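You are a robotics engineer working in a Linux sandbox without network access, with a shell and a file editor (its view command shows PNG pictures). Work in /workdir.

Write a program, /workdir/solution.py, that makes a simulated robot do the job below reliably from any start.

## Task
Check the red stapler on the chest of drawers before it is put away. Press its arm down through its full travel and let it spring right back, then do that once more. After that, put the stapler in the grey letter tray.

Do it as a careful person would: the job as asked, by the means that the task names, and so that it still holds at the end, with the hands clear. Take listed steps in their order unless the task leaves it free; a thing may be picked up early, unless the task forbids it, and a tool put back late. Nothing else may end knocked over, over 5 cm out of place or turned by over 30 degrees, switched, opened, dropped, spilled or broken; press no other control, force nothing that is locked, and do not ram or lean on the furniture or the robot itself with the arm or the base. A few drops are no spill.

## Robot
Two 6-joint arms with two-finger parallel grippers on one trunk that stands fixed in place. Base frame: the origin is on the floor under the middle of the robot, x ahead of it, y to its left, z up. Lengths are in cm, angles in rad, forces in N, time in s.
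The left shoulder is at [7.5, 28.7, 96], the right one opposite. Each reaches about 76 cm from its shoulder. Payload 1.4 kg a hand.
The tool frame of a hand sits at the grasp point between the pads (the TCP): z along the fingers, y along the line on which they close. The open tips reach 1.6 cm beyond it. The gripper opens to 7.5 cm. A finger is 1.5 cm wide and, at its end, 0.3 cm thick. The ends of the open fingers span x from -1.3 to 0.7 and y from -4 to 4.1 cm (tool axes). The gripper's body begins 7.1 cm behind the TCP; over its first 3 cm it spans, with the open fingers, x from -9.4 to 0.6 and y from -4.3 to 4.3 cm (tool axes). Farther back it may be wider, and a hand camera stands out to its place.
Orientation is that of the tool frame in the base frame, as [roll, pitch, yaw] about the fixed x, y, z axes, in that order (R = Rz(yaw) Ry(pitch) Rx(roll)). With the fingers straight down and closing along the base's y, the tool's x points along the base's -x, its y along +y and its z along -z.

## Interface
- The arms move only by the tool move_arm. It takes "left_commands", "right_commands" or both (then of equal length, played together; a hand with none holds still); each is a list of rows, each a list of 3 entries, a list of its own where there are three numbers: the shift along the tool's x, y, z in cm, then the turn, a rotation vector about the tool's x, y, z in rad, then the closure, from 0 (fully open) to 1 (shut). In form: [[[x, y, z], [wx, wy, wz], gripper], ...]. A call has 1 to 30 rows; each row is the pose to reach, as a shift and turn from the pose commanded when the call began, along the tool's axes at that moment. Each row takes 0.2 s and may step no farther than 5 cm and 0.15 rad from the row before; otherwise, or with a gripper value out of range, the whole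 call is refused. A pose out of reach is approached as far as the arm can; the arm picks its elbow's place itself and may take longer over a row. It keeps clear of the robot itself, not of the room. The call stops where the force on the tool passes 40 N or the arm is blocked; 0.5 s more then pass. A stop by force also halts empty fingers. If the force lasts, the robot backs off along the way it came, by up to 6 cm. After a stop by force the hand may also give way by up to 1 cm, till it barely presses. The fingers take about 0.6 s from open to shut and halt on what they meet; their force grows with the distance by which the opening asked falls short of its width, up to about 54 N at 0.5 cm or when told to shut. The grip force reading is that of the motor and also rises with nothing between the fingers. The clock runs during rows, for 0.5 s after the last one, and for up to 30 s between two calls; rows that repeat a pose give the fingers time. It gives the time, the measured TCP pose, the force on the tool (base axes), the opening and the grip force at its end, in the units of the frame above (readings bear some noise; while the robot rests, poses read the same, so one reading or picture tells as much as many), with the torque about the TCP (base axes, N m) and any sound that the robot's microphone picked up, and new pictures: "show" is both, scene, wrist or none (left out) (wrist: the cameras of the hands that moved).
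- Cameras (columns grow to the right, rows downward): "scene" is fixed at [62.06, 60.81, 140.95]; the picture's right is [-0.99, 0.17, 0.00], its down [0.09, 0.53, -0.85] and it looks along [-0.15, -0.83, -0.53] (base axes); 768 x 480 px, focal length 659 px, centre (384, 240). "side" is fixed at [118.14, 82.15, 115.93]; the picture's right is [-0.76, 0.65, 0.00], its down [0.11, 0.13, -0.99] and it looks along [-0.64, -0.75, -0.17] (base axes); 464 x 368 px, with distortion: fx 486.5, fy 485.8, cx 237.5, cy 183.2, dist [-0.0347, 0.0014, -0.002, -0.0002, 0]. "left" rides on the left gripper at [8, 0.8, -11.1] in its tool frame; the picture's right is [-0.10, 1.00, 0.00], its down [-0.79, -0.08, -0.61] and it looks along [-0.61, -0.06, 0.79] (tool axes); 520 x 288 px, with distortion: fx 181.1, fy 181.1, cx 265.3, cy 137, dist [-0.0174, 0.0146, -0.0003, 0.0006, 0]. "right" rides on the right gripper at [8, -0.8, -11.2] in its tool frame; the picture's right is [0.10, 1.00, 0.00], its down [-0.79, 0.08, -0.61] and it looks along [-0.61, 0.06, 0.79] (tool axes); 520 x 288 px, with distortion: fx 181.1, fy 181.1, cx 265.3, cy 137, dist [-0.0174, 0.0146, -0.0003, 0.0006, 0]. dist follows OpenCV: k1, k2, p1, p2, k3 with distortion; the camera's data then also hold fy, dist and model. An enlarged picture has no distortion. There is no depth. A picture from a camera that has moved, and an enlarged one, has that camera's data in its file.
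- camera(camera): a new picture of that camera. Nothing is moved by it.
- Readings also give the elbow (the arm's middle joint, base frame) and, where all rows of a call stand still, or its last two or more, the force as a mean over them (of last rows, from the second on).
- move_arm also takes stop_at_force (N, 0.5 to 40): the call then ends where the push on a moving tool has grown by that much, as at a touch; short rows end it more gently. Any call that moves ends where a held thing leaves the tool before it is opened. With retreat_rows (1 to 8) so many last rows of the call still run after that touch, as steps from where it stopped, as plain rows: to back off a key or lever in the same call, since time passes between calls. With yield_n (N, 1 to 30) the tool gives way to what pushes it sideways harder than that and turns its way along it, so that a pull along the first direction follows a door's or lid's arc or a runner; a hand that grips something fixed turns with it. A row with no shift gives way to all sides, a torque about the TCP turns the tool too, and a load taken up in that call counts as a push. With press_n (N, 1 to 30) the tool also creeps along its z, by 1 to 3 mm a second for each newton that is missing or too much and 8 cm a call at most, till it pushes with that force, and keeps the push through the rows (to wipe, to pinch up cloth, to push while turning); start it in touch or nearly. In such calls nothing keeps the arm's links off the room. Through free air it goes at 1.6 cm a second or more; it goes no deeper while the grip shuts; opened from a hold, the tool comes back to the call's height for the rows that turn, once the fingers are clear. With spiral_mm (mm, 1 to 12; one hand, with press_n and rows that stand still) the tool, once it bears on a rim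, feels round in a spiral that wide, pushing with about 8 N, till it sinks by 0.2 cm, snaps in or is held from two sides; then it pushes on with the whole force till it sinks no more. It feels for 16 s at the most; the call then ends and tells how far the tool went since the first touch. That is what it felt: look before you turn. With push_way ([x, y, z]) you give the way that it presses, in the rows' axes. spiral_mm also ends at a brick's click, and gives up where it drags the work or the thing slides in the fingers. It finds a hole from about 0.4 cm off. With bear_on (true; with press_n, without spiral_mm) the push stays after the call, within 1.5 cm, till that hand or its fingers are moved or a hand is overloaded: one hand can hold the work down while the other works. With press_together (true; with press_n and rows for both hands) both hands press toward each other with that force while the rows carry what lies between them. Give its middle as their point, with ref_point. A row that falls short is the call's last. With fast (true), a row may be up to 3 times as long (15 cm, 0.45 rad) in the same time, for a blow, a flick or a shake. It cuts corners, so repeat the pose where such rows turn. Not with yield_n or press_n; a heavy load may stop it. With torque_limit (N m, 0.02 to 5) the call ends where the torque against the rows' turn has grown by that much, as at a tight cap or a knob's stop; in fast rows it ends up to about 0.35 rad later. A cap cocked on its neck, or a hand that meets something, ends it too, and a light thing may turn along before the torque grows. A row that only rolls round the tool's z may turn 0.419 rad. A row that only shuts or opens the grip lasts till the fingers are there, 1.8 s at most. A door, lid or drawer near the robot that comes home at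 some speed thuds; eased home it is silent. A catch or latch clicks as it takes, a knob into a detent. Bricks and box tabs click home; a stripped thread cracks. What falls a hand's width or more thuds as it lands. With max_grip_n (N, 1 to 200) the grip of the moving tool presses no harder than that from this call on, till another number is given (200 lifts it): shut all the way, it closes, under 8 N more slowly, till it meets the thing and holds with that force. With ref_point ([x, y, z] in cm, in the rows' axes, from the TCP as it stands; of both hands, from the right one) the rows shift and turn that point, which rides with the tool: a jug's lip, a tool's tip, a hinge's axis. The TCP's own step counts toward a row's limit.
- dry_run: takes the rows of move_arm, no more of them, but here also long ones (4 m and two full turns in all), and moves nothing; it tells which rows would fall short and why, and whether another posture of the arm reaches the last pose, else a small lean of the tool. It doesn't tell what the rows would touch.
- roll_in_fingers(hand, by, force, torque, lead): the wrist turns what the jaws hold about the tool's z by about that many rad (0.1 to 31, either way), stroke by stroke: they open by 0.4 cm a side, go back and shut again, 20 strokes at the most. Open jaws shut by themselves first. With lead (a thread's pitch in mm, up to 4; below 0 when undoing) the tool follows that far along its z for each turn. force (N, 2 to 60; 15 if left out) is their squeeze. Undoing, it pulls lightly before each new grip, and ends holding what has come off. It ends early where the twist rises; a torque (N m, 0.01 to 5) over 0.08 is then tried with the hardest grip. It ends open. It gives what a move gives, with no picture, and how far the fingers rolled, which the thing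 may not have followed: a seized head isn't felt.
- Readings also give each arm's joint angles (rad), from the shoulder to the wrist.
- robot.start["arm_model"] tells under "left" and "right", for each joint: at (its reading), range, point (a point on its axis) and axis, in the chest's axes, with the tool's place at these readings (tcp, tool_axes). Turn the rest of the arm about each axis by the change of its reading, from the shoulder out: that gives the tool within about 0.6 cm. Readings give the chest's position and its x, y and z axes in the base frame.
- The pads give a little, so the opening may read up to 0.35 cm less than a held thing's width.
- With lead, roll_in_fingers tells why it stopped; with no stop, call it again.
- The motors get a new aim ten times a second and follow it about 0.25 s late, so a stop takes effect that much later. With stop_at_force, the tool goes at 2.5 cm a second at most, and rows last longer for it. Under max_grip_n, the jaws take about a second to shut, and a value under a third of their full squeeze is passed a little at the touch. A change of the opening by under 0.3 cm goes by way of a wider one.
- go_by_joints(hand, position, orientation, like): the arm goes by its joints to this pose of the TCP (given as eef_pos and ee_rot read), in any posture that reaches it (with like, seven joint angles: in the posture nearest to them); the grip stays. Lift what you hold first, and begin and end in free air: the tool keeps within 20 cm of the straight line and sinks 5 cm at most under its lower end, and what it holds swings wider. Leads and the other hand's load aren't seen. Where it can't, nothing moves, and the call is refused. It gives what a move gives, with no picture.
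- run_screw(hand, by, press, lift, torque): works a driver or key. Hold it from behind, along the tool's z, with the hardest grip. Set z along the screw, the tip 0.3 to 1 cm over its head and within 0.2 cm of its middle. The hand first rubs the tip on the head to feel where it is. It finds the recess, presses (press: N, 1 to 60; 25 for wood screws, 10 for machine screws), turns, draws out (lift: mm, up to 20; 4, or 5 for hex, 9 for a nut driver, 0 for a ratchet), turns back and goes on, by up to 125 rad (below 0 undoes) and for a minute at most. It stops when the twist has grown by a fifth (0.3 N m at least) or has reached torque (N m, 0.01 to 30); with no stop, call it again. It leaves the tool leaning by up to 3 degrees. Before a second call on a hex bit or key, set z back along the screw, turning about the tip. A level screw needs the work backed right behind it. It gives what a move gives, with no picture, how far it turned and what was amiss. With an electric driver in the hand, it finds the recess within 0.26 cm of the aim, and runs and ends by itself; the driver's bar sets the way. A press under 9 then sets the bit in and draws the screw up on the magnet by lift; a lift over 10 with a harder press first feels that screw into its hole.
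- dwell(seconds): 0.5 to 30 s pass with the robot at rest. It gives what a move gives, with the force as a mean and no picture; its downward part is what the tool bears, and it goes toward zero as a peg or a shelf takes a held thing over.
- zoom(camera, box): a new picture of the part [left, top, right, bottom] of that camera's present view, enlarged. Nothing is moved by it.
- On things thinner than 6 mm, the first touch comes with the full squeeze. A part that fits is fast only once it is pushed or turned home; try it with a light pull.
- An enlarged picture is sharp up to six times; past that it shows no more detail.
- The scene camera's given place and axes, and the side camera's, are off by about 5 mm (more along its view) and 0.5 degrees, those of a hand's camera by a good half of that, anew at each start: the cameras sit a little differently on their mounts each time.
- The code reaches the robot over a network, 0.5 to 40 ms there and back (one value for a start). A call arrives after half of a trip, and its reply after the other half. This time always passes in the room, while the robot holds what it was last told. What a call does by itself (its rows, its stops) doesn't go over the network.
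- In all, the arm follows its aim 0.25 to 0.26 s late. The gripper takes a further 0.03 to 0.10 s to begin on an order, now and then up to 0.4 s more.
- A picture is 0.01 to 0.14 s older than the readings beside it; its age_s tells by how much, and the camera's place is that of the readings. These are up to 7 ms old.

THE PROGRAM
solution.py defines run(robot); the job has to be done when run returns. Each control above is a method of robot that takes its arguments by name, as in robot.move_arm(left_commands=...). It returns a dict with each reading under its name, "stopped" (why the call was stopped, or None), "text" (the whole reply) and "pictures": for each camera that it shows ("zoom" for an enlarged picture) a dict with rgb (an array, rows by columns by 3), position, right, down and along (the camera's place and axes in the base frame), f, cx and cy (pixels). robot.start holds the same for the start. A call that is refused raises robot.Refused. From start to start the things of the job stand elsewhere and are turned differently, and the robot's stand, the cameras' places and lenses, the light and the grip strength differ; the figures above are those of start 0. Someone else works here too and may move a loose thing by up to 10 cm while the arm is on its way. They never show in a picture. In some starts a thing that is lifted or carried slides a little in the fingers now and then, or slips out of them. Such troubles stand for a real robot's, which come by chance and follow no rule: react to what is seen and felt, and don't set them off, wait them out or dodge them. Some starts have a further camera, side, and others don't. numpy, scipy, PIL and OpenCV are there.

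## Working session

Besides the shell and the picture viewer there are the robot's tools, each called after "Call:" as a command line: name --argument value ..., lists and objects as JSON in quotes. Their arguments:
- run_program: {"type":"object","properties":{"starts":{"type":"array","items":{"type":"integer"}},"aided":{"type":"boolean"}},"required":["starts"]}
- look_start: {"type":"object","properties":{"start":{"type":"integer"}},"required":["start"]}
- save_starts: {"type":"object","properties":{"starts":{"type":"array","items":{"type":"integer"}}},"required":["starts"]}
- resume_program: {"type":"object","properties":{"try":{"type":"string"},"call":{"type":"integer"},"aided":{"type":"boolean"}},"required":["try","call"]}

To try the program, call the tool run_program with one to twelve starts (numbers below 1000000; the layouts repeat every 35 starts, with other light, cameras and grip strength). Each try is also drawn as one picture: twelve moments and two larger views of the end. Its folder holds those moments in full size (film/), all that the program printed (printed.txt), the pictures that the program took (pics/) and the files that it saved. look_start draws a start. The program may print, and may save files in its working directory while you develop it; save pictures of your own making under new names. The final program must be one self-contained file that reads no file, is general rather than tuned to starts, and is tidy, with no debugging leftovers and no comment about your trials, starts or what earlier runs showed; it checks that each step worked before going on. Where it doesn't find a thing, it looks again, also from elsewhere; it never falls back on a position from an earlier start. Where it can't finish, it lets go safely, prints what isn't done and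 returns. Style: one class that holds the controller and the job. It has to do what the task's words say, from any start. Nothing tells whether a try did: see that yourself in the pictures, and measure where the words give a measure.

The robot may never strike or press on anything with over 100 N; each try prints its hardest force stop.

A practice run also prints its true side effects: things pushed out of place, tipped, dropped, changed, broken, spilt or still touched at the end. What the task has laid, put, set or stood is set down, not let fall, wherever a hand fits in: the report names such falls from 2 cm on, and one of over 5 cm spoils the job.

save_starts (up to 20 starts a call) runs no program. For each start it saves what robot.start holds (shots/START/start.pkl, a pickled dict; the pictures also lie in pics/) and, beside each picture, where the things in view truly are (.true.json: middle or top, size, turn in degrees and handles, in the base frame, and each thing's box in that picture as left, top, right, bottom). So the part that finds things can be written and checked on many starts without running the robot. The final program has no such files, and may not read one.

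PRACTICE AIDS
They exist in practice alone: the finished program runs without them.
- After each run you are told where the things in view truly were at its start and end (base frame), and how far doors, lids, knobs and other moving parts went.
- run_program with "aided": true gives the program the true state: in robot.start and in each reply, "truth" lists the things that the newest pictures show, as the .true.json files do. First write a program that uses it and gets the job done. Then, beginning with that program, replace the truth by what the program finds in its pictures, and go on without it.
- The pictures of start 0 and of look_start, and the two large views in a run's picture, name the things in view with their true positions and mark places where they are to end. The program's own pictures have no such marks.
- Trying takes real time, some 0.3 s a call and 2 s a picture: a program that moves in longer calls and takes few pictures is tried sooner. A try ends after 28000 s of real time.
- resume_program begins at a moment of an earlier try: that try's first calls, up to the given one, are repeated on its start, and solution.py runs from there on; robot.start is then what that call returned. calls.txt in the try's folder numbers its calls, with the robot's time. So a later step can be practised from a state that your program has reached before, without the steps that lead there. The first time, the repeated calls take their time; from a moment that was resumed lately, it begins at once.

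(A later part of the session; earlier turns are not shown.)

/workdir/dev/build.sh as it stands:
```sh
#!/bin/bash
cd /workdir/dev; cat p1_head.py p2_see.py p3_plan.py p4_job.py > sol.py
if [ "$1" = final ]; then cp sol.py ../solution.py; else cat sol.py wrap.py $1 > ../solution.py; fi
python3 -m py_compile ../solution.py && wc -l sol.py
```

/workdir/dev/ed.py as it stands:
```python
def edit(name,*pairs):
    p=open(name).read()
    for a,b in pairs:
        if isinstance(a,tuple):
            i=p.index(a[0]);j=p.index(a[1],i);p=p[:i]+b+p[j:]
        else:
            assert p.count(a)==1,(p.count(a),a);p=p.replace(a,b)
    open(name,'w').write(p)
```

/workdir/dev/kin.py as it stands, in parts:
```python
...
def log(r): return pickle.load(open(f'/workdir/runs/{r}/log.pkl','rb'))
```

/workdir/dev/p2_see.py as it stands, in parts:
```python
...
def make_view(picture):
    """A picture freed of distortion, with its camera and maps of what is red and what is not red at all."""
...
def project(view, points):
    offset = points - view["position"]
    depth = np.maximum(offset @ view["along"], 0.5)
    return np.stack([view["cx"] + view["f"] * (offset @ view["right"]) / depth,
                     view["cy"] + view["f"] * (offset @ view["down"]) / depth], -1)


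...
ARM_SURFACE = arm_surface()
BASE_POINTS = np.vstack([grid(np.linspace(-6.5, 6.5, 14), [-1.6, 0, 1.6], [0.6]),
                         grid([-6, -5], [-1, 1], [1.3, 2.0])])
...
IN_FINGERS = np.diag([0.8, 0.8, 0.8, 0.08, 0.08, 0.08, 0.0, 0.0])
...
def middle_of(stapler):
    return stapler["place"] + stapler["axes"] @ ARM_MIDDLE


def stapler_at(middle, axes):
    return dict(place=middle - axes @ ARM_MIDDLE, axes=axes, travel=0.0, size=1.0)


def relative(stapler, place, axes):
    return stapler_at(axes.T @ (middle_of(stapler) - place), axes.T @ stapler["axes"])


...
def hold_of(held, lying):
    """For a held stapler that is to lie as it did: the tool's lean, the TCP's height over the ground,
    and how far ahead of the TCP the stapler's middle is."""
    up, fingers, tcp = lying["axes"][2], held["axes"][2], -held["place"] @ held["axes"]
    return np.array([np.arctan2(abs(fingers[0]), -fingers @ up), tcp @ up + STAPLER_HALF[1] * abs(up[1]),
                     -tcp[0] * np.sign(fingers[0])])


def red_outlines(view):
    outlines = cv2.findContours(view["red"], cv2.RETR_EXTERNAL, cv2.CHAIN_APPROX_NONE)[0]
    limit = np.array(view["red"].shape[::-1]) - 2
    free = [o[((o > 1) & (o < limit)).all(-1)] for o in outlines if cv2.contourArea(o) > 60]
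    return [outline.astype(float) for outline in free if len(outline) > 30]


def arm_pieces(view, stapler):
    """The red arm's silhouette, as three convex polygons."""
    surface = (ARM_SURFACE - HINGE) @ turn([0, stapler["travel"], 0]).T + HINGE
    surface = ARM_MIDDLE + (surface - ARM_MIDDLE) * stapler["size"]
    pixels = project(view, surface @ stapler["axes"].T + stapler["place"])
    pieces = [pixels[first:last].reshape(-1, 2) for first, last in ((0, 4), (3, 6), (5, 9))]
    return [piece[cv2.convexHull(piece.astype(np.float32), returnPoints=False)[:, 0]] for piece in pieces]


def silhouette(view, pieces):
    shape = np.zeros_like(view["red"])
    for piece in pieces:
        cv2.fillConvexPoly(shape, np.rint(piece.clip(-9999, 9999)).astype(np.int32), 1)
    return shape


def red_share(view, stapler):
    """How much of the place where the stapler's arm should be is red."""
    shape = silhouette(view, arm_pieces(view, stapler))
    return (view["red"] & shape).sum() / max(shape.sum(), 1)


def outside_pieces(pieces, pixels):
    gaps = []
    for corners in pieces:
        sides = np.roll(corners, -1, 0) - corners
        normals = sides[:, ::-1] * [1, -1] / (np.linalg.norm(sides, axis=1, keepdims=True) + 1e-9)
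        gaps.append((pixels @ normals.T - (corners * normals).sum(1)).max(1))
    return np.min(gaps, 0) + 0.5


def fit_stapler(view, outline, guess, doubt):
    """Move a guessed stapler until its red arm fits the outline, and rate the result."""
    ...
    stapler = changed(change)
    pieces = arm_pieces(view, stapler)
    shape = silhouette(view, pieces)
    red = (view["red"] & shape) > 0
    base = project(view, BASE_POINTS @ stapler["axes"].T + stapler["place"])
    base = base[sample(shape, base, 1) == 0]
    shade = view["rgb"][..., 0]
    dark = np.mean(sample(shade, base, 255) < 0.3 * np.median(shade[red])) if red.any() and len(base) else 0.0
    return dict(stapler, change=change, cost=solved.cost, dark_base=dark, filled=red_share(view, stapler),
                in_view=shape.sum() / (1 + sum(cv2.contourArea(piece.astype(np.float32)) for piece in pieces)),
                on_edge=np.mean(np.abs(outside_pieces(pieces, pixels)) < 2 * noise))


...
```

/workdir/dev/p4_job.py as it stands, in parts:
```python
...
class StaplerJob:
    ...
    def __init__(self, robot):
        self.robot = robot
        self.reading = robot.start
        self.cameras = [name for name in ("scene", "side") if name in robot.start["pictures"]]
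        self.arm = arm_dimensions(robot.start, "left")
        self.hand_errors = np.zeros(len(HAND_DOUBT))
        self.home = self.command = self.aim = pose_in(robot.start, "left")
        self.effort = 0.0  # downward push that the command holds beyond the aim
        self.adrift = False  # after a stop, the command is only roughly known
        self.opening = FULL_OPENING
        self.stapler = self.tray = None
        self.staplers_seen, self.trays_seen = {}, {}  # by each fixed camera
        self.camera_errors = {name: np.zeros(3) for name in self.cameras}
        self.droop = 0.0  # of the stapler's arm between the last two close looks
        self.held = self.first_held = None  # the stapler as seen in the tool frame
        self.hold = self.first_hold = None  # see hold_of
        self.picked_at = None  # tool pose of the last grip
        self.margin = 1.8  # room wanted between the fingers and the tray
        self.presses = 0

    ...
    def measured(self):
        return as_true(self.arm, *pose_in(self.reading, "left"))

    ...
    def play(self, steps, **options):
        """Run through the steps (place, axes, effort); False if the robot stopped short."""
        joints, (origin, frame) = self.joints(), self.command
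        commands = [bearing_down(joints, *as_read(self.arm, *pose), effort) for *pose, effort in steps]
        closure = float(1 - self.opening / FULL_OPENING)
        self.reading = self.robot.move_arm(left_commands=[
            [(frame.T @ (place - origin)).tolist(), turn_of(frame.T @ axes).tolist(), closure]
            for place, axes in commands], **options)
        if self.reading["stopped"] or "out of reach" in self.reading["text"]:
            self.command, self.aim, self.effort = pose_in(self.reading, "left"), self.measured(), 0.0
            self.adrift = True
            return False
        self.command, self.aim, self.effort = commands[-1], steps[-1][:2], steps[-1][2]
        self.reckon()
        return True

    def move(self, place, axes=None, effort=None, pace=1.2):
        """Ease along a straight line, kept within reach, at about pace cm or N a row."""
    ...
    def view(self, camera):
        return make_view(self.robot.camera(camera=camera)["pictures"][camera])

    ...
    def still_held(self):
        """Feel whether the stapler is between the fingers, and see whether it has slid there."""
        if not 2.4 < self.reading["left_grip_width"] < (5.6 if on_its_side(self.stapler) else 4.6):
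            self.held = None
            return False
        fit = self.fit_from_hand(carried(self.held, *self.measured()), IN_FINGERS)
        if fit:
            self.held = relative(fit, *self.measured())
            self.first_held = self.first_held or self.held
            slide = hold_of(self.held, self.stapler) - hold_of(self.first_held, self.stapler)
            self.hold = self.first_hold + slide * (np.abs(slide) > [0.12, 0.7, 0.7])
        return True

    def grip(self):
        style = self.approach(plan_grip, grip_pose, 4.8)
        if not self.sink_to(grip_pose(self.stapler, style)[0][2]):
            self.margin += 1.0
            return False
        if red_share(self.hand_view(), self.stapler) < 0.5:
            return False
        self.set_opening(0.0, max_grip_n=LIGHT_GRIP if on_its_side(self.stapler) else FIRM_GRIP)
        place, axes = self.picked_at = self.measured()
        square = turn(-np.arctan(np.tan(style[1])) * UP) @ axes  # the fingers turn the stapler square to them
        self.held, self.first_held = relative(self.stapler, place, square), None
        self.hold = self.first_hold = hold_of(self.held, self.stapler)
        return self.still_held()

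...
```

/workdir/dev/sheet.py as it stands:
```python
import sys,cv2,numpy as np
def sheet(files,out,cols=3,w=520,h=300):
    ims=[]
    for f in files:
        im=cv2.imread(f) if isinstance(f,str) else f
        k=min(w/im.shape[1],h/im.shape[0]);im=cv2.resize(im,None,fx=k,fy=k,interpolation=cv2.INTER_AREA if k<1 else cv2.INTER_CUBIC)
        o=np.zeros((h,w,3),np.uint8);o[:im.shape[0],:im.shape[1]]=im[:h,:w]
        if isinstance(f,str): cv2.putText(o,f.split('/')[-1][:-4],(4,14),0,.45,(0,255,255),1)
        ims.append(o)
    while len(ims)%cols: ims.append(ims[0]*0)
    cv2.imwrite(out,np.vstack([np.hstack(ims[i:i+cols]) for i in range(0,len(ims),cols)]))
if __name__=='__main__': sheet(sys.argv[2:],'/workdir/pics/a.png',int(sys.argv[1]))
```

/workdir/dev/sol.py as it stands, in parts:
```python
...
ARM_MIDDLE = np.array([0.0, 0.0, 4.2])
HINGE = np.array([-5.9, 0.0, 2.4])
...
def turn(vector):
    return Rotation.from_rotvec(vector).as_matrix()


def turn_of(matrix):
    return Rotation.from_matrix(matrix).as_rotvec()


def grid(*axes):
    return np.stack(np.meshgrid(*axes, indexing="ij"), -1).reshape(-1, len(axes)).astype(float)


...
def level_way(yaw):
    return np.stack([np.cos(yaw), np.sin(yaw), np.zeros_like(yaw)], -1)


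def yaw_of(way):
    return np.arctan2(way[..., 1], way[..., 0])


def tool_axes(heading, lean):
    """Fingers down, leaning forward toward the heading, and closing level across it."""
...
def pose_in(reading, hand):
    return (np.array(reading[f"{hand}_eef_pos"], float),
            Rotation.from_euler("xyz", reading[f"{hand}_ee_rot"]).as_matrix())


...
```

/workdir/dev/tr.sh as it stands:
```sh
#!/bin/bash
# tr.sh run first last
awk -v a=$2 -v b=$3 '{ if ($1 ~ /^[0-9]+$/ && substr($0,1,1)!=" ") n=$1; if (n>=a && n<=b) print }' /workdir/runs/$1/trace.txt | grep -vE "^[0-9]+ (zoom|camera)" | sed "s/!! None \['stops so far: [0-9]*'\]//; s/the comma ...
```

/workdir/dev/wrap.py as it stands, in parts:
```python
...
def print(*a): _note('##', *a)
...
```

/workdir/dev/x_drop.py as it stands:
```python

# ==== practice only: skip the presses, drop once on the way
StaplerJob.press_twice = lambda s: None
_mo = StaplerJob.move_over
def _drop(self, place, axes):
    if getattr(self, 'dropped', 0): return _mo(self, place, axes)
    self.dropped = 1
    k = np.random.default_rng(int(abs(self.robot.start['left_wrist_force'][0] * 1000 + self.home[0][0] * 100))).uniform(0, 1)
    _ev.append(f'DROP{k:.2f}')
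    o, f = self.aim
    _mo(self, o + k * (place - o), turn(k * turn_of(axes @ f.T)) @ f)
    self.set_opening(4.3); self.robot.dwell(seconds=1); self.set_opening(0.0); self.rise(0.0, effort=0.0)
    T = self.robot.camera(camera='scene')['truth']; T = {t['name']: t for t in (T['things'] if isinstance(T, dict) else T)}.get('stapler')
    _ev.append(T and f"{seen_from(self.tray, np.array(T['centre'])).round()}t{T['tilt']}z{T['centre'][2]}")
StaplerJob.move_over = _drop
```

```bash
cd /workdir/dev && python3 - <<'E'
from ed import edit
edit('p2_see.py',
 ("BASE_POINTS = np.vstack(","MAGAZINE = np.vstack([grid([-4.6], [-1.1, 1.1], [1.8, 2.9]), grid([5.6], [-1.1, 1.1], [3.0, 4.3])])\nBASE_POINTS = np.vstack("),
 (("def arm_pieces(view, stapler):","def red_share"),'''def arm_pieces(view, stapler):
    """Three convex polygons that make up the red arm's silhouette; seen from below, a fourth that hides it."""
    def polygon(points):
        points = (points.reshape(-1, 3) - HINGE) @ swing.T + HINGE
        points = ARM_MIDDLE + (points - ARM_MIDDLE) * stapler["size"]
        pixels = project(view, points @ stapler["axes"].T + stapler["place"])
        return pixels[cv2.convexHull(pixels.astype(np.float32), returnPoints=False)[:, 0]]

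    swing = turn([0, stapler["travel"], 0])
    x, y, z = (view["position"] - middle_of(stapler)) @ stapler["axes"]
    hiding = [MAGAZINE] if z - 0.14 * x < 0.3 * abs(y) else []
    return [polygon(part) for part in (ARM_SURFACE[:4], ARM_SURFACE[3:6], ARM_SURFACE[5:], *hiding)]


def silhouette(view, pieces):
    shape = np.zeros_like(view["red"])
    for piece, red in zip(pieces, (1, 1, 1, 0)):
        cv2.fillConvexPoly(shape, np.rint(piece.clip(-9999, 9999)).astype(np.int32), red)
    return shape


'''),
 ("    return np.min(gaps, 0) + 0.5","    return np.max([np.min(gaps[:3], 0), *np.negative(gaps[3:])], 0) + 0.5"),
 ("""                in_view=shape.sum() / (1 + sum(cv2.contourArea(piece.astype(np.float32)) for piece in pieces)),
""","""                in_view=silhouette(view, pieces[:3]).sum() / (1 + area),
"""),
 ("    return dict(stapler, change=change,","    area = sum(cv2.contourArea(piece.astype(np.float32)) for piece in pieces[:3])\n    return dict(stapler, change=change,"))
edit('p4_job.py',
 ("""        self.home = self.command = self.aim = pose_in(robot.start, "left")
""","""        self.command = self.aim = pose_in(robot.start, "left")
        heading = yaw_of(self.aim[0] - self.arm["shoulder"])
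        self.home = self.aim[0] + 3.0 * level_way(heading), tool_axes(heading, 0.2)
"""),
 ("""        self.held = self.first_held = None  # the stapler as seen in the tool frame
        self.hold = self.first_hold = None  # see hold_of
""","""        self.held = None  # the stapler in the tool frame, as it was gripped
        self.hold = self.hold_first_seen = None  # see hold_of
"""),
 (("            self.held = relative(fit, *self.measured())","        return True\n\n    def grip"),'''            seen = hold_of(relative(fit, *self.measured()), self.stapler)
            if self.hold_first_seen is None:
                self.hold_first_seen = seen
            slide = seen - self.hold_first_seen
            self.hold = hold_of(self.held, self.stapler) + slide * (np.abs(slide) > [0.1, 0.6, 0.6])
'''),
 ("""        self.held, self.first_held = relative(self.stapler, place, square), None
        self.hold = self.first_hold = hold_of(self.held, self.stapler)
""","""        self.held = relative(self.stapler, place, square)
        self.hold, self.hold_first_seen = hold_of(self.held, self.stapler), None
"""))
E
./build.sh; cat > tmag.py <<'E'
from kin import *
import sol
from sol import *
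from sheet import sheet
np.set_printoptions(precision=2,suppress=True,linewidth=200)
def hv(L,n):
    name,kw,rep=L[n];v=make_view(rep['pictures']['left']);rd=[l[2] for l in L[:n] if 'left_eef_pos' in l[2]][-1];P=np.array(rd['left_eef_pos']);B=kw['skew'].T
    v.update({k:B@v[k] for k in('right','down','along')},position=P-kw['bias']+B@(v['position']-P));return v
def last_hand(L,who):
    return [n for n,l in enumerate(L) if l[0]=='camera' and l[1]['camera']=='left' and l[1]['who'][:len(who)]==who]
cases=[]
for r,n in (('021_start6',72),('021_start8',73),('021_start8',129),('021_start3',146)):
    L=log(r);s=L[n][1]['stapler'];cases.append((hv(L,n),stapler_at(middle_of(s),s['axes'])))
for r in ('020_start32','021_start10','021_start2','020_start33','020_start27'):
    L=log(r);n=last_hand(L,['grip'])[-1];s=L[n][1]['stapler'];cases.append((hv(L,n),stapler_at(middle_of(s),s['axes'])))
for r,n in (('021_start6',62),('021_start6',64),('021_start8',63)):
    L=log(r);v=make_view(L[n][2]['pictures']['zoom']);s=L[n+5][1]['stapler'];cases.append((v,stapler_at(middle_of(s),s['axes'])))
def fit(v,g):
    return min([dict(fit_stapler(v,o,g,IN_FINGERS),o=o) for o in red_outlines(v)],key=lambda f:f['cost']-30*f['filled'])
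def draw():
    ims=[]
    for v,g in cases:
        f=fit(v,g);print(middle_of(f)-middle_of(g),np.degrees(turn_of(g['axes'].T@f['axes'])).round(),{k:round(float(f[k]),2) for k in('cost','on_edge','filled','in_view')},len(arm_pieces(v,f)))
        im=cv2.resize((v['rgb']*1.6).clip(0,255).astype(np.uint8)[...,::-1],None,fx=3,fy=3,interpolation=cv2.INTER_CUBIC)
        for i,p in enumerate(arm_pieces(v,f)):cv2.polylines(im,[np.rint(p*3+1).astype(np.int32)],True,(0,255,255*(i==3)),1+(v['f']>300)*3)
        lo,hi=f['o'].min(0),f['o'].max(0);c=(lo+hi)/2;h=(hi-lo).max()*.7;a=np.maximum((c-h)*3,0).astype(int);b=((c+h)*3).astype(int)
        ims.append(im[a[1]:b[1],a[0]:b[0]])
    sheet(ims,'/workdir/pics/a.png',4,370,350)
if __name__=='__main__': draw()
E
python3 tmag.py
```

```text
1085 sol.py
[-0.44  0.2  -0.11] [-4.  1. -1.] {'cost': 19.56, 'on_edge': 0.55, 'filled': 0.76, 'in_view': 1.0} 4
[-0.53 -0.4   0.46] [-2.  0.  0.] {'cost': 15.06, 'on_edge': 0.65, 'filled': 0.91, 'in_view': 0.83} 4
[-1.87  1.01 -0.08] [ 0. -1. -2.] {'cost': 22.49, 'on_edge': 0.57, 'filled': 0.93, 'in_view': 0.86} 4
[0.6  0.6  0.85] [-13.  -8.  -1.] {'cost': 22.36, 'on_edge': 0.69, 'filled': 0.66, 'in_view': 0.62} 4
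[-0.82  1.53 -0.21] [ 1. -1.  1.] {'cost': 21.5, 'on_edge': 0.64, 'filled': 0.81, 'in_view': 0.61} 4
[-0.5   0.03 -1.36] [  3. -12.  -4.] {'cost': 14.33, 'on_edge': 0.86, 'filled': 0.89, 'in_view': 0.65} 4
[-0.39  0.2  -0.83] [ -0. -10.  -2.] {'cost': 23.87, 'on_edge': 0.62, 'filled': 0.96, 'in_view': 0.59} 4
[-0.59  0.77 -0.76] [-2. -4.  1.] {'cost': 16.17, 'on_edge': 0.67, 'filled': 0.91, 'in_view': 0.65} 4
[-0.37  0.4  -1.1 ] [ -1. -10.  -1.] {'cost': 11.68, 'on_edge': 0.86, 'filled': 0.9, 'in_view': 0.64} 4
[0.02 0.04 0.19] [ 0. -0. -0.] {'cost': 18.84, 'on_edge': 0.55, 'filled': 0.97, 'in_view': 0.6} 4
[ 0.67 -0.79  0.28] [ 1.  1. -1.] {'cost': 6.29, 'on_edge': 0.94, 'filled': 0.97, 'in_view': 0.79} 3
[ 0.   -0.03 -0.03] [-1. -1.  1.] {'cost': 3.31, 'on_edge': 0.97, 'filled': 0.97, 'in_view': 0.97} 3
```

View /workdir/pics/a.png

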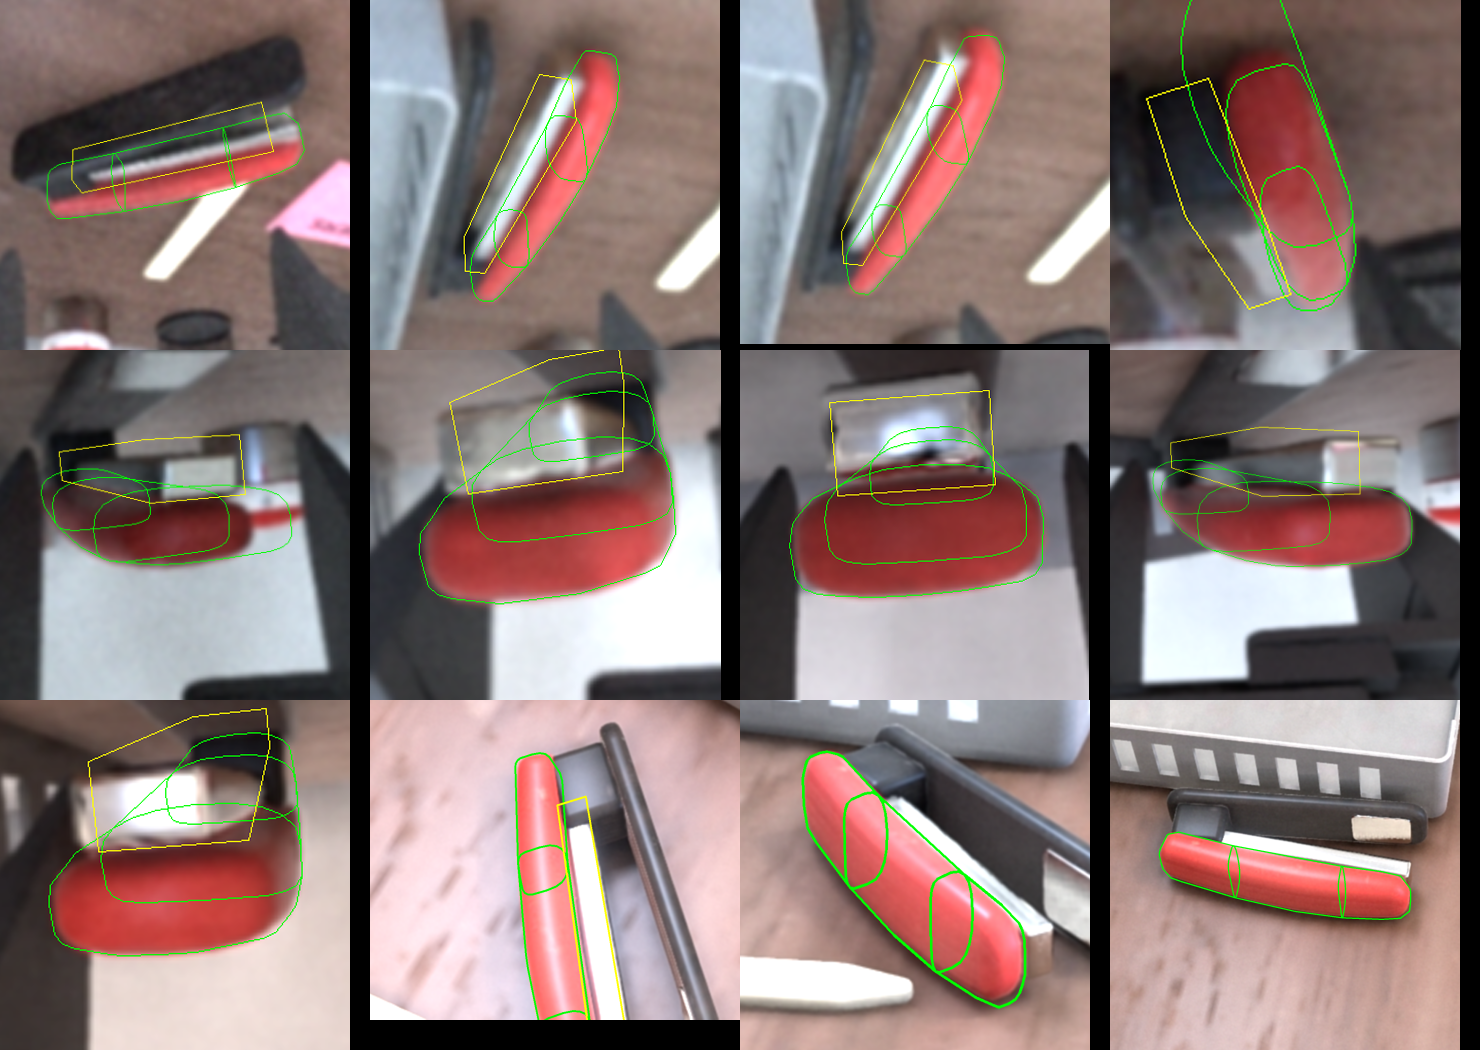

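```bash
cd /workdir/dev && cat > tmag2.py <<'E'
from tmag import *
use=[cases[i] for i in (0,1,2,5,6,7,8)]
outs=[fit(v,g)['o'] for v,g in use]
def setm(p): sol.MAGAZINE=np.vstack([grid([p[0]],[-p[5],p[5]],[1.2,p[3]]),grid([p[1]],[-p[2],p[2]],[p[4]-1.2,p[4]])])
def cost(p):
    setm(p);return sum(fit_stapler(v,o,g,IN_FINGERS)['cost'] for (v,g),o in zip(use,outs))
p=np.array([-6.8,6.8,1.1,2.5,4.3,1.2]);c=cost(p)
for st in (.3,.15,.1):
    for i in range(6):
        for s in(1,-1):
            while True:
                q=p.copy();q[i]+=s*st;d=cost(q)
                if d<c-.3:p,c=q,d
                else:break
    print(p,c)
setm(p);draw()
E
timeout 550 python3 tmag2.py
```

```text
[-3.2 10.1  1.1  2.5  4.3  1.2] 80.36577810336384
[-3.2  10.1   1.1   2.65  4.15  1.05] 78.22529981100712
[-3.2  10.1   1.1   2.85  4.15  1.05] 75.12346972120426
[-0.7   0.18  0.09] [-7.  1. -1.] {'cost': 10.63, 'on_edge': 0.89, 'filled': 0.79, 'in_view': 1.0} 4
[-0.1  -0.54  0.07] [ 1.  0. -0.] {'cost': 7.91, 'on_edge': 0.88, 'filled': 0.9, 'in_view': 0.85} 4
[-1.84  1.   -0.06] [-1. -1. -2.] {'cost': 12.71, 'on_edge': 0.84, 'filled': 0.93, 'in_view': 0.86} 4
[0.66 0.69 0.65] [ -8. -10.  -1.] {'cost': 19.53, 'on_edge': 0.73, 'filled': 0.6, 'in_view': 0.64} 4
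[0.58 0.27 0.12] [ 2.  1. -1.] {'cost': 15.12, 'on_edge': 0.74, 'filled': 0.87, 'in_view': 0.62} 4
[ 0.11 -0.03 -0.09] [-3. -2. -1.] {'cost': 9.82, 'on_edge': 0.86, 'filled': 0.94, 'in_view': 0.59} 4
[-0.42  0.18 -0.36] [-0. -6. -2.] {'cost': 13.52, 'on_edge': 0.79, 'filled': 0.95, 'in_view': 0.54} 4
[ 0.11 -0.43 -0.28] [ 4. -1. -0.] {'cost': 12.52, 'on_edge': 0.73, 'filled': 0.96, 'in_view': 0.67} 4
[-0.12  0.02 -0.06] [-2. -1. -1.] {'cost': 8.01, 'on_edge': 0.92, 'filled': 0.95, 'in_view': 0.59} 4
[-0.08  0.13  0.32] [ 7. -1.  1.] {'cost': 10.34, 'on_edge': 0.86, 'filled': 0.95, 'in_view': 0.61} 4
[ 0.67 -0.79  0.28] [ 1.  1. -1.] {'cost': 6.29, 'on_edge': 0.94, 'filled': 0.97, 'in_view': 0.79} 3
[ 0.   -0.03 -0.03] [-1. -1.  1.] {'cost': 3.31, 'on_edge': 0.97, 'filled': 0.97, 'in_view': 0.97} 3
```

View /workdir/pics/a.png

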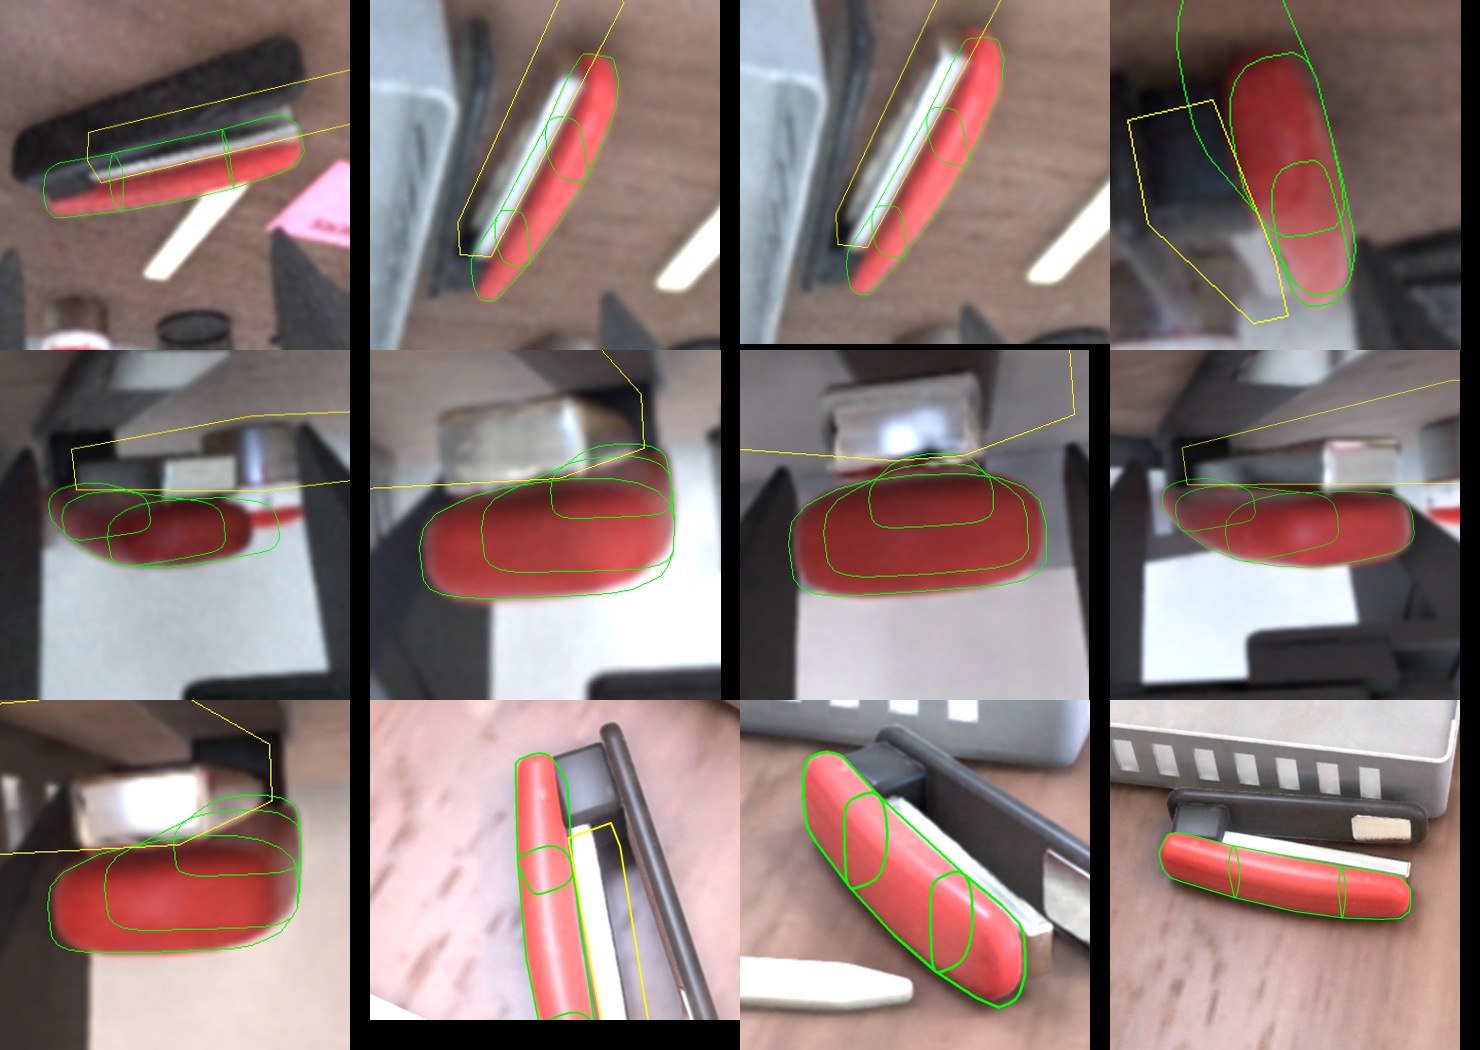

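```bash
cd /workdir/dev && python3 - <<'E'
from ed import edit
edit('p2_see.py',("grid([-4.6], [-1.1, 1.1], [1.8, 2.9]), grid([5.6], [-1.1, 1.1], [3.0, 4.3])","grid([-3.3], [-1.15, 1.15], [1.6, 2.85]), grid([7.3], [-1.15, 1.15], [2.7, 3.9])"))
E
./build.sh x_drop.py; python3 tmag.py
```

```text
1085 sol.py
[-0.64  0.2   0.06] [-8.  1. -1.] {'cost': 12.25, 'on_edge': 0.88, 'filled': 0.79, 'in_view': 1.02} 4
[-0.47 -0.47  0.39] [1. 0. 1.] {'cost': 5.25, 'on_edge': 0.96, 'filled': 0.92, 'in_view': 0.84} 4
[-2.25  1.07  0.31] [-0. -0. -0.] {'cost': 12.16, 'on_edge': 0.88, 'filled': 0.93, 'in_view': 0.85} 4
[0.8  0.61 0.73] [-10.  -9.  -0.] {'cost': 19.3, 'on_edge': 0.79, 'filled': 0.65, 'in_view': 0.62} 4
[0.48 0.4  0.13] [ 1.  1. -1.] {'cost': 15.3, 'on_edge': 0.74, 'filled': 0.87, 'in_view': 0.62} 4
[ 0.37 -0.18 -0.17] [-2. -3. -0.] {'cost': 9.43, 'on_edge': 0.9, 'filled': 0.96, 'in_view': 0.6} 4
[-0.41  0.18 -0.37] [-0. -6. -2.] {'cost': 13.48, 'on_edge': 0.81, 'filled': 0.95, 'in_view': 0.54} 4
[ 0.08 -0.39 -0.3 ] [ 4. -1. -0.] {'cost': 12.26, 'on_edge': 0.72, 'filled': 0.96, 'in_view': 0.68} 4
[ 0.02 -0.16 -0.28] [-2. -3.  0.] {'cost': 8.9, 'on_edge': 0.83, 'filled': 0.94, 'in_view': 0.6} 4
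[-0.09  0.08  0.31] [ 7. -1.  2.] {'cost': 10.47, 'on_edge': 0.87, 'filled': 0.94, 'in_view': 0.6} 4
[ 0.67 -0.79  0.28] [ 1.  1. -1.] {'cost': 6.29, 'on_edge': 0.94, 'filled': 0.97, 'in_view': 0.79} 3
[ 0.   -0.03 -0.03] [-1. -1.  1.] {'cost': 3.31, 'on_edge': 0.97, 'filled': 0.97, 'in_view': 0.97} 3
```

Call:
run_program --starts '[6,8,3,14,16,22]' --aided true

```text
start 6: the program ran to its end; ended at 136 s after 135 calls; force stops 0; side effects: none; picture: runs/023_start6/film.png
truly, at the start (base frame, cm): stapler arm middle [65.0, 4.7, 84.1], turned to -0.0 degrees (shut 0.0, open 9.0); stapler middle [64.8, 4.7, 81.6], turned -28.0 degrees; tray top [54.6, -13.2, 80.4], turned -141.0 degrees; letter tray middle [54.6, -13.2, 83.2], turned -141.0 degrees
truly, at the end (base frame, cm): stapler arm middle [52.8, -9.0, 84.5], turned to -0.0 degrees (shut 0.0, open 9.0); stapler middle [52.7, -8.9, 82.0], turned -41.0 degrees; tray top [54.7, -13.2, 80.4], turned -141.0 degrees; letter tray middle [54.7, -13.2, 83.2], turned -141.0 degrees
truly, parts that move: stapler arm turns from 0 (shut) to 9 (open) degrees: -0 at the start, -0 to 0.2 on the way, -0 at the end; top chest drawer slides from 0 (shut) to 343 (open) mm: 0 at the start, 0 to 0 on the way, 0 at the end; dial turns from 0 (shut) to 355 (open) degrees: 0 at the start, 0 to 0 on the way, 0 at the end; second chest drawer slides from 0 (shut) to 343 (open) mm: 0 at the start, 0 to 0 on the way, 0 at the end
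## Done r0.97 h4.2/52 h5.8/60 h5.7/60 DROP0.65 [-8. -2.]t0z82.0 still_held@61 r0.86 h4.9/36

start 8: the program ran to its end; ended at 135 s after 131 calls; force stops 0; side effects: stapler was dropped, not set down; stapler was let fall 8 cm into its place; picture: runs/023_start8/film.png
truly, at the start (base frame, cm): stapler arm middle [66.3, 7.9, 84.1], turned to -0.0 degrees (shut 0.0, open 9.0); stapler middle [66.3, 8.0, 81.6], turned -69.0 degrees; tray top [56.9, -14.5, 80.4], turned -135.0 degrees; letter tray middle [56.9, -14.5, 83.2], turned -135.0 degrees
truly, at the end (base frame, cm): stapler arm middle [55.5, -6.0, 84.5], turned to -0.0 degrees (shut 0.0, open 9.0); stapler middle [55.4, -5.9, 82.0], turned -45.0 degrees; tray top [57.1, -14.6, 80.4], turned -135.0 degrees; letter tray middle [57.1, -14.6, 83.2], turned -135.0 degrees
truly, parts that move: stapler arm turns from 0 (shut) to 9 (open) degrees: -0 at the start, -0 to 0.8 on the way, -0 at the end; top chest drawer slides from 0 (shut) to 343 (open) mm: 0 at the start, 0 to 0 on the way, 0 at the end; dial turns from 0 (shut) to 355 (open) degrees: 0 at the start, 0 to 0 on the way, 0 at the end; second chest drawer slides from 0 (shut) to 343 (open) mm: 0 at the start, 0 to 0 on the way, 0 at the end
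## Done r0.89 h3.5/51 DROP0.98 [-5. -9.]t0z82.0 still_held@56 r0.74 h3.5/39

start 3: the program ran to its end; ended at 400 s after 354 calls; force stops 0; side effects: stapler was dropped, not set down; stapler was let fall 6 cm into its place; picture: runs/023_start3/film.png
truly, at the start (base frame, cm): stapler arm middle [67.8, 9.4, 84.1], turned to -0.0 degrees (shut 0.0, open 9.0); stapler middle [67.9, 9.3, 81.6], turned 133.0 degrees; tray top [50.3, -8.2, 80.4], turned -39.0 degrees; letter tray middle [50.3, -8.2, 83.2], turned -39.0 degrees
truly, at the end (base frame, cm): stapler arm middle [56.0, -0.4, 82.2], turned to -0.0 degrees (shut 0.0, open 9.0); stapler middle [57.8, 1.4, 82.3], turned 138.0 degrees; tray top [50.9, -7.8, 80.4], turned -40.0 degrees; letter tray middle [50.9, -7.8, 83.2], turned -40.0 degrees
truly, parts that move: stapler arm turns from 0 (shut) to 9 (open) degrees: -0 at the start, -0 to 2.8 on the way, -0 at the end; top chest drawer slides from 0 (shut) to 343 (open) mm: 0 at the start, 0 to 0 on the way, 0 at the end; dial turns from 0 (shut) to 355 (open) degrees: 0 at the start, 0 to 0 on the way, 0 at the end; second chest drawer slides from 0 (shut) to 343 (open) mm: 0 at the start, 0 to 0 on the way, 0 at the end
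## Stopped, because the stapler could not be carried into the tray. Not done: 2 of the two presses, and setting the stapler down in the letter tray. r0.93 h3.5/49 still_held@46 r0.87 h3.1/52 DROP0.31 [ 2. 13.]t91z82.3 still_held@110 sink_to@152 grip@152 sink_to@195 grip@195 ~ ~ ~ ~ ~ r0.86 h2.3/30 ~ ~ h4.9/30 still_held@269 r0.90 h2.0/25 ~ ~ still_held@336 STOP@46 STOP@258 STOP@327

start 14: the program ran to its end; ended at 264 s after 256 calls; force stops 0; side effects: stapler was dropped, not set down; stapler was let fall 9 cm into its place; picture: runs/023_start14/film.png
truly, at the start (base frame, cm): stapler arm middle [58.7, 7.7, 84.1], turned to -0.0 degrees (shut 0.0, open 9.0); stapler middle [58.8, 7.6, 81.6], turned 127.0 degrees; tray top [55.5, -13.2, 80.4], turned 44.0 degrees; letter tray middle [55.5, -13.2, 83.2], turned 44.0 degrees; cream paper creaser middle [65.8, 11.6, 80.3], turned 138.0 degrees
truly, at the end (base frame, cm): stapler arm middle [56.0, 0.1, 84.5], turned to -0.0 degrees (shut 0.0, open 9.0); stapler middle [56.1, 0.0, 82.0], turned 129.0 degrees; tray top [55.9, -12.7, 80.4], turned 43.0 degrees; letter tray middle [55.9, -12.7, 83.2], turned 43.0 degrees; cream paper creaser middle [65.8, 11.6, 80.3], turned 138.0 degrees; index card middle [70.1, 23.5, 80.1], turned -133.0 degrees
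truly, parts that move: stapler arm turns from 0 (shut) to 9 (open) degrees: -0 at the start, -0 to 0.1 on the way, -0 at the end; top chest drawer slides from 0 (shut) to 343 (open) mm: 0 at the start, 0 to 0 on the way, 0 at the end; dial turns from 0 (shut) to 355 (open) degrees: 0 at the start, 0 to 0 on the way, 0 at the end; second chest drawer slides from 0 (shut) to 343 (open) mm: 0 at the start, 0 to 0 on the way, 0 at the end
## Stopped, because the stapler could not be carried into the tray. Not done: 2 of the two presses, and setting the stapler down in the letter tray. r0.92 h3.6/46 DROP0.56 [8. 9.]t0z82.0 still_held@55 r0.17 grip@91 r0.48 grip@126 r0.39 grip@161 r0.00 grip@198 r0.16 grip@237

start 16: the program ran to its end; ended at 251 s after 244 calls; force stops 0; side effects: none; picture: runs/023_start16/film.png
truly, at the start (base frame, cm): stapler arm middle [58.2, 2.9, 84.1], turned to -0.0 degrees (shut 0.0, open 9.0); stapler middle [58.3, 2.8, 81.6], turned 130.0 degrees; tray top [55.4, -18.2, 80.4], turned -135.0 degrees; letter tray middle [55.4, -18.2, 83.2], turned -135.0 degrees
truly, at the end (base frame, cm): stapler arm middle [52.6, -14.6, 84.5], turned to -0.0 degrees (shut 0.0, open 9.0); stapler middle [52.6, -14.7, 82.0], turned 126.0 degrees; tray top [55.5, -18.3, 80.4], turned -135.0 degrees; letter tray middle [55.5, -18.3, 83.2], turned -135.0 degrees
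truly, parts that move: stapler arm turns from 0 (shut) to 9 (open) degrees: -0 at the start, -0 to 4.7 on the way, -0 at the end; top chest drawer slides from 0 (shut) to 343 (open) mm: 0 at the start, 0 to 0 on the way, 0 at the end; dial turns from 0 (shut) to 355 (open) degrees: 0 at the start, 0 to 0 on the way, 0 at the end; second chest drawer slides from 0 (shut) to 343 (open) mm: 0 at the start, 0 to 0 on the way, 0 at the end
## Done r0.73 h3.2/40 DROP0.65 [5. 8.]t0z82.0 still_held@60 stapler_stayed@71 look_closely@75 stapler_stayed@84 look_closely@88 stapler_stayed@97 look_closely@101 stapler_stayed@110 r0.93 h3.3/40 still_held@145 look_closely@168 r0.93 h3.5/37 h3.5/45 STOP@145

start 22: the program ran to its end; ended at 186 s after 179 calls; force stops 0; side effects: stapler was dropped, not set down; stapler was let fall 8 cm into its place; picture: runs/023_start22/film.png
truly, at the start (base frame, cm): stapler arm middle [69.1, 1.8, 84.1], turned to -0.0 degrees (shut 0.0, open 9.0); stapler middle [69.2, 1.8, 81.6], turned 158.0 degrees; tray top [57.8, -15.4, 80.4], turned -135.0 degrees; letter tray middle [57.8, -15.4, 83.2], turned -135.0 degrees
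truly, at the end (base frame, cm): stapler arm middle [54.2, -10.6, 84.5], turned to -0.0 degrees (shut 0.0, open 9.0); stapler middle [54.3, -10.7, 82.0], turned 140.0 degrees; tray top [57.8, -15.5, 80.4], turned -135.0 degrees; letter tray middle [57.8, -15.5, 83.2], turned -135.0 degrees
truly, parts that move: stapler arm turns from 0 (shut) to 9 (open) degrees: -0 at the start, -0 to 0.6 on the way, -0 at the end; top chest drawer slides from 0 (shut) to 343 (open) mm: 0 at the start, 0 to 0 on the way, 0 at the end; dial turns from 0 (shut) to 355 (open) degrees: 0 at the start, 0 to 0 on the way, 0 at the end; second chest drawer slides from 0 (shut) to 343 (open) mm: 0 at the start, 0 to 0 on the way, 0 at the end
## Done r0.90 h4.3/55 DROP0.97 [6. 6.]t0z82.0 still_held@56 r0.84 h3.2/40 still_held@103 r0.76 h3.0/40 STOP@103
```

```bash
cd /workdir/dev && ./tr.sh 023_start3 215 270 175 | grep -vE "look_closely|travel|unsteady" | cut -c1-220; echo; ./tr.sh 023_start3 310 337 215 | grep -E "^[0-9]"; echo; ./tr.sh 023_start16 64 76 150;  python3 - <<'E'
from kin import *
from sheet import sheet
def im(r,n,c):
    L=log(r)
    while c not in L[n][2].get('pictures',{}): n-=1
    return L[n][2]['pictures'][c]['rgb'][...,::-1].copy()
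sheet([im('023_start14',91,'left'),im('023_start16',75,'left'),im('023_start16',68,'scene'),im('023_start3',245,'left'),im('023_start3',257,'left'),im('023_start3',268,'left')],'/workdir/pics/a.png',3,520,300)
E
```

```text
   hand [57.09 -1.92 81.9 ] d[-0.09  0.06  0.  ] [ 0.1  0.5 -0.2] c11 e0.76 f0.94 v0.78
219 263.8 line_up<hover [56.01  2.76 86.5 ] e [-0.28 -0.08 -0.2 ] E0.0 Fz 2.0 w 5.5 T[59.7, 0.2, 82.3] y124.0 t91 z80.3 a-0.0
   hand [57.   -2.05 81.97] d[-0.18 -0.06  0.07] [ 0.1  0.1 -0.1] c9 e0.84 f0.93 v0.73
224 267.0 line_up<hover [56.07  2.84 86.43] e [-0.22 -0.   -0.27] E0.0 Fz -1.2 w 5.5 T[59.7, 0.2, 82.3] y124.0 t91 z80.3 a-0.0
   hand [57.18 -2.04 81.88] d[ 0.   -0.05 -0.02] [ 0.2  0.3 -0.1] c7 e0.94 f0.93 v0.73
229 270.3 line_up<hover [56.08  2.87 86.2 ] e [-0.21  0.04 -0.5 ] E0.0 Fz 1.0 w 5.5 T[59.7, 0.2, 82.3] y124.0 t91 z80.3 a-0.0
   hand [57.11 -2.13 81.96] d[-0.07 -0.14  0.06] [ 0.3 -0.2  0. ] c9 e0.83 f0.93 v0.73
236 274.4 sink_to<grip [56.36  2.91 83.47] e [-0.   -0.07 -0.37] E0.0 Fz 1.7 w 5.5 T[59.7, 0.2, 82.3] y124.0 t91 z80.3 a-0.0
237 276.0 sink_to<grip [56.48  2.76 83.11] e [ 0.17 -0.25  0.85] E0.0 Fz 1.8 w 5.47 T[59.7, 0.1, 82.3] y124.0 t91 z80.3 a-0.0
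238 277.3 sink_to<grip [56.74  2.53 82.71] e [ 0.43 -0.48  1.65] E0.0 Fz 4.5 w 5.47 T[59.7, 0.1, 82.3] y124.0 t91 z80.3 a-0.0
239 278.6 sink_to<grip [56.91  2.3  82.37] e [ 0.6  -0.71  2.13] E0.0 Fz 6.5 w 5.47 T[59.7, 0.1, 82.3] y124.0 t91 z80.3 a-0.0
240 279.7 sink_to<grip [57.    2.25 82.31] e [ 0.69 -0.76  2.54] E0.0 Fz 6.1 w 5.47 T[59.8, 0.1, 82.3] y124.0 t91 z80.3 a-0.0
   red_share 0.86
253 287.6 set_opening<grip [57.16  2.09 82.31] e [ 0.85 -0.92  2.55] E0.0 Fz 1.9 w 5.15 T[59.7, 0.1, 82.3] y123.0 t91 z80.3 a2.7
   hand [57.29 -2.38 81.3 ] d[ 0.11 -0.4  -0.6 ] [ 2.7 -0.   0.9] c10 e0.87 f0.92 v0.67
   > still_held True [0.53 2.31 3.4 ]
   > grip True 
258 293.1 comes_free [56.71  2.45 84.96] e [ 0.4  -0.56  0.66] E-2.3 Fz 1.8 w 3.65 T[58.6, 0.7, 82.3] y127.0 t92 z80.3 a-0.0 !! stopped in row 11 (left hand): the held thing l
   hand [55.84 -1.82 81.62] d[-0.9  -0.2  -2.87] [0.  2.5 0.9] c19 e0.75 f0.88 v0.73
   > still_held True [0.53 4.92 2.67]
   tray 0.64 [50.25 -9.    5.61]
   tray 0.66 [51.   -8.    5.63]
269 301.1 lift_clear<carry [52.44  4.56 96.94] e [ 0.6  -0.33  0.72] E-2.3 Fz 2.2 w 0.0 T[58.4, 0.6, 82.3] y127.0 t91 z80.3 a-0.0
   > still_held False False
270 302.6 set_opening<let_go [52.51  4.57 96.9 ] e [ 0.39 -0.21  0.58] E-2.3 Fz 1.2 w 6.03 T[58.4, 0.6, 82.3] y127.0 t91 z80.3 a-0.0

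310 344.7 sink_to<grip [55.53  1.86 84.65] e [ 0.06 -0.03  0.56] E0.0 Fz 0.3 w 7.5 T[58.4, 0.6, 82.3] y127.0 t91 z80.3 a-0.0
311 346.6 sink_to<grip [55.39  1.92 82.04] e [ 0.02 -0.03  0.7 ] E0.0 Fz 1.5 w 7.5 T[58.4, 0.6, 82.3] y127.0 t91 z80.3 a-0.0
316 351.6 set_opening<grip [55.43  2.05 82.02] e [0.16 0.05 0.68] E0.0 Fz 2.3 w 5.35 T[58.3, 0.4, 82.3] y128.0 t91 z80.3 a1.2
321 356.5 comes_free [55.36  1.92 84.06] e [ 0.09 -0.07  0.05] E-2.3 Fz -2.5 w 4.95 T[58.3, 0.7, 83.5] y134.0 t91 z80.2 a2.8
327 361.5 lift_clear<carry [53.44  2.88 94.33] e [ 0.63 -0.46  0.62] E-2.3 Fz -5.5 w 3.08 T[57.8, 1.4, 82.3] y138.0 t91 z80.3 a-0.0 !! stopped in row 11 (left hand): the held thing left the tool; 
336 368.3 move_over<_drop [46.6  -5.72 93.54] e [ 0.26  0.09 -0.79] E0.0 Fz -3.5 w 0.0 T[57.8, 1.4, 82.3] y138.0 t91 z80.3 a-0.0
337 370.2 set_opening<let_go [47.04 -5.71 93.67] e [ 0.24  0.07 -0.76] E0.0 Fz -2.0 w 5.97 T[57.8, 1.4, 82.3] y138.0 t91 z80.3 a-0.0

64 65.7 travel<survey [ 28.14   6.71 101.97] e [ 0.18 -0.07 -0.21] E0.0 Fz 0.8 w 6.02 T[53.6, -7.9, 82.0] y133.0 t0 z80.4 a-0.0
   far None
   far [ 51.77 -10.84  80.  ] [ -0.  -0. -31.] b50 c15 e0.74 f0.82 v1.05
   far None
69 71.0 travel<take_bearings [43.05 -3.48 99.21] e [-0.47  0.01  0.21] E0.0 Fz -3.3 w 7.5 T[53.6, -7.9, 82.0] y133.0 t0 z80.4 a-0.0
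70 73.2 travel<take_bearings [46.05 -5.97 94.93] e [-0.15 -0.09  0.43] E0.0 Fz -2.4 w 7.5 T[53.6, -7.9, 82.0] y133.0 t0 z80.4 a-0.0
   > stapler_stayed False 
   hand [54.27 -6.25 85.21] d[2.51 4.59 1.02] [ 10.2  -2.4 -13.7] c32 e0.98 f0.95 v0.87
   > look_closely False [-0.57 -2.16  1.27] [-4.  -0.5  0.4]
76 77.2 travel<survey [43.45 -3.53 98.55] e [ 0.18 -0.3  -0.45] E0.0 Fz 1.3 w 7.5 T[53.6, -7.9, 82.0] y133.0 t0 z80.4 a-0.0
```

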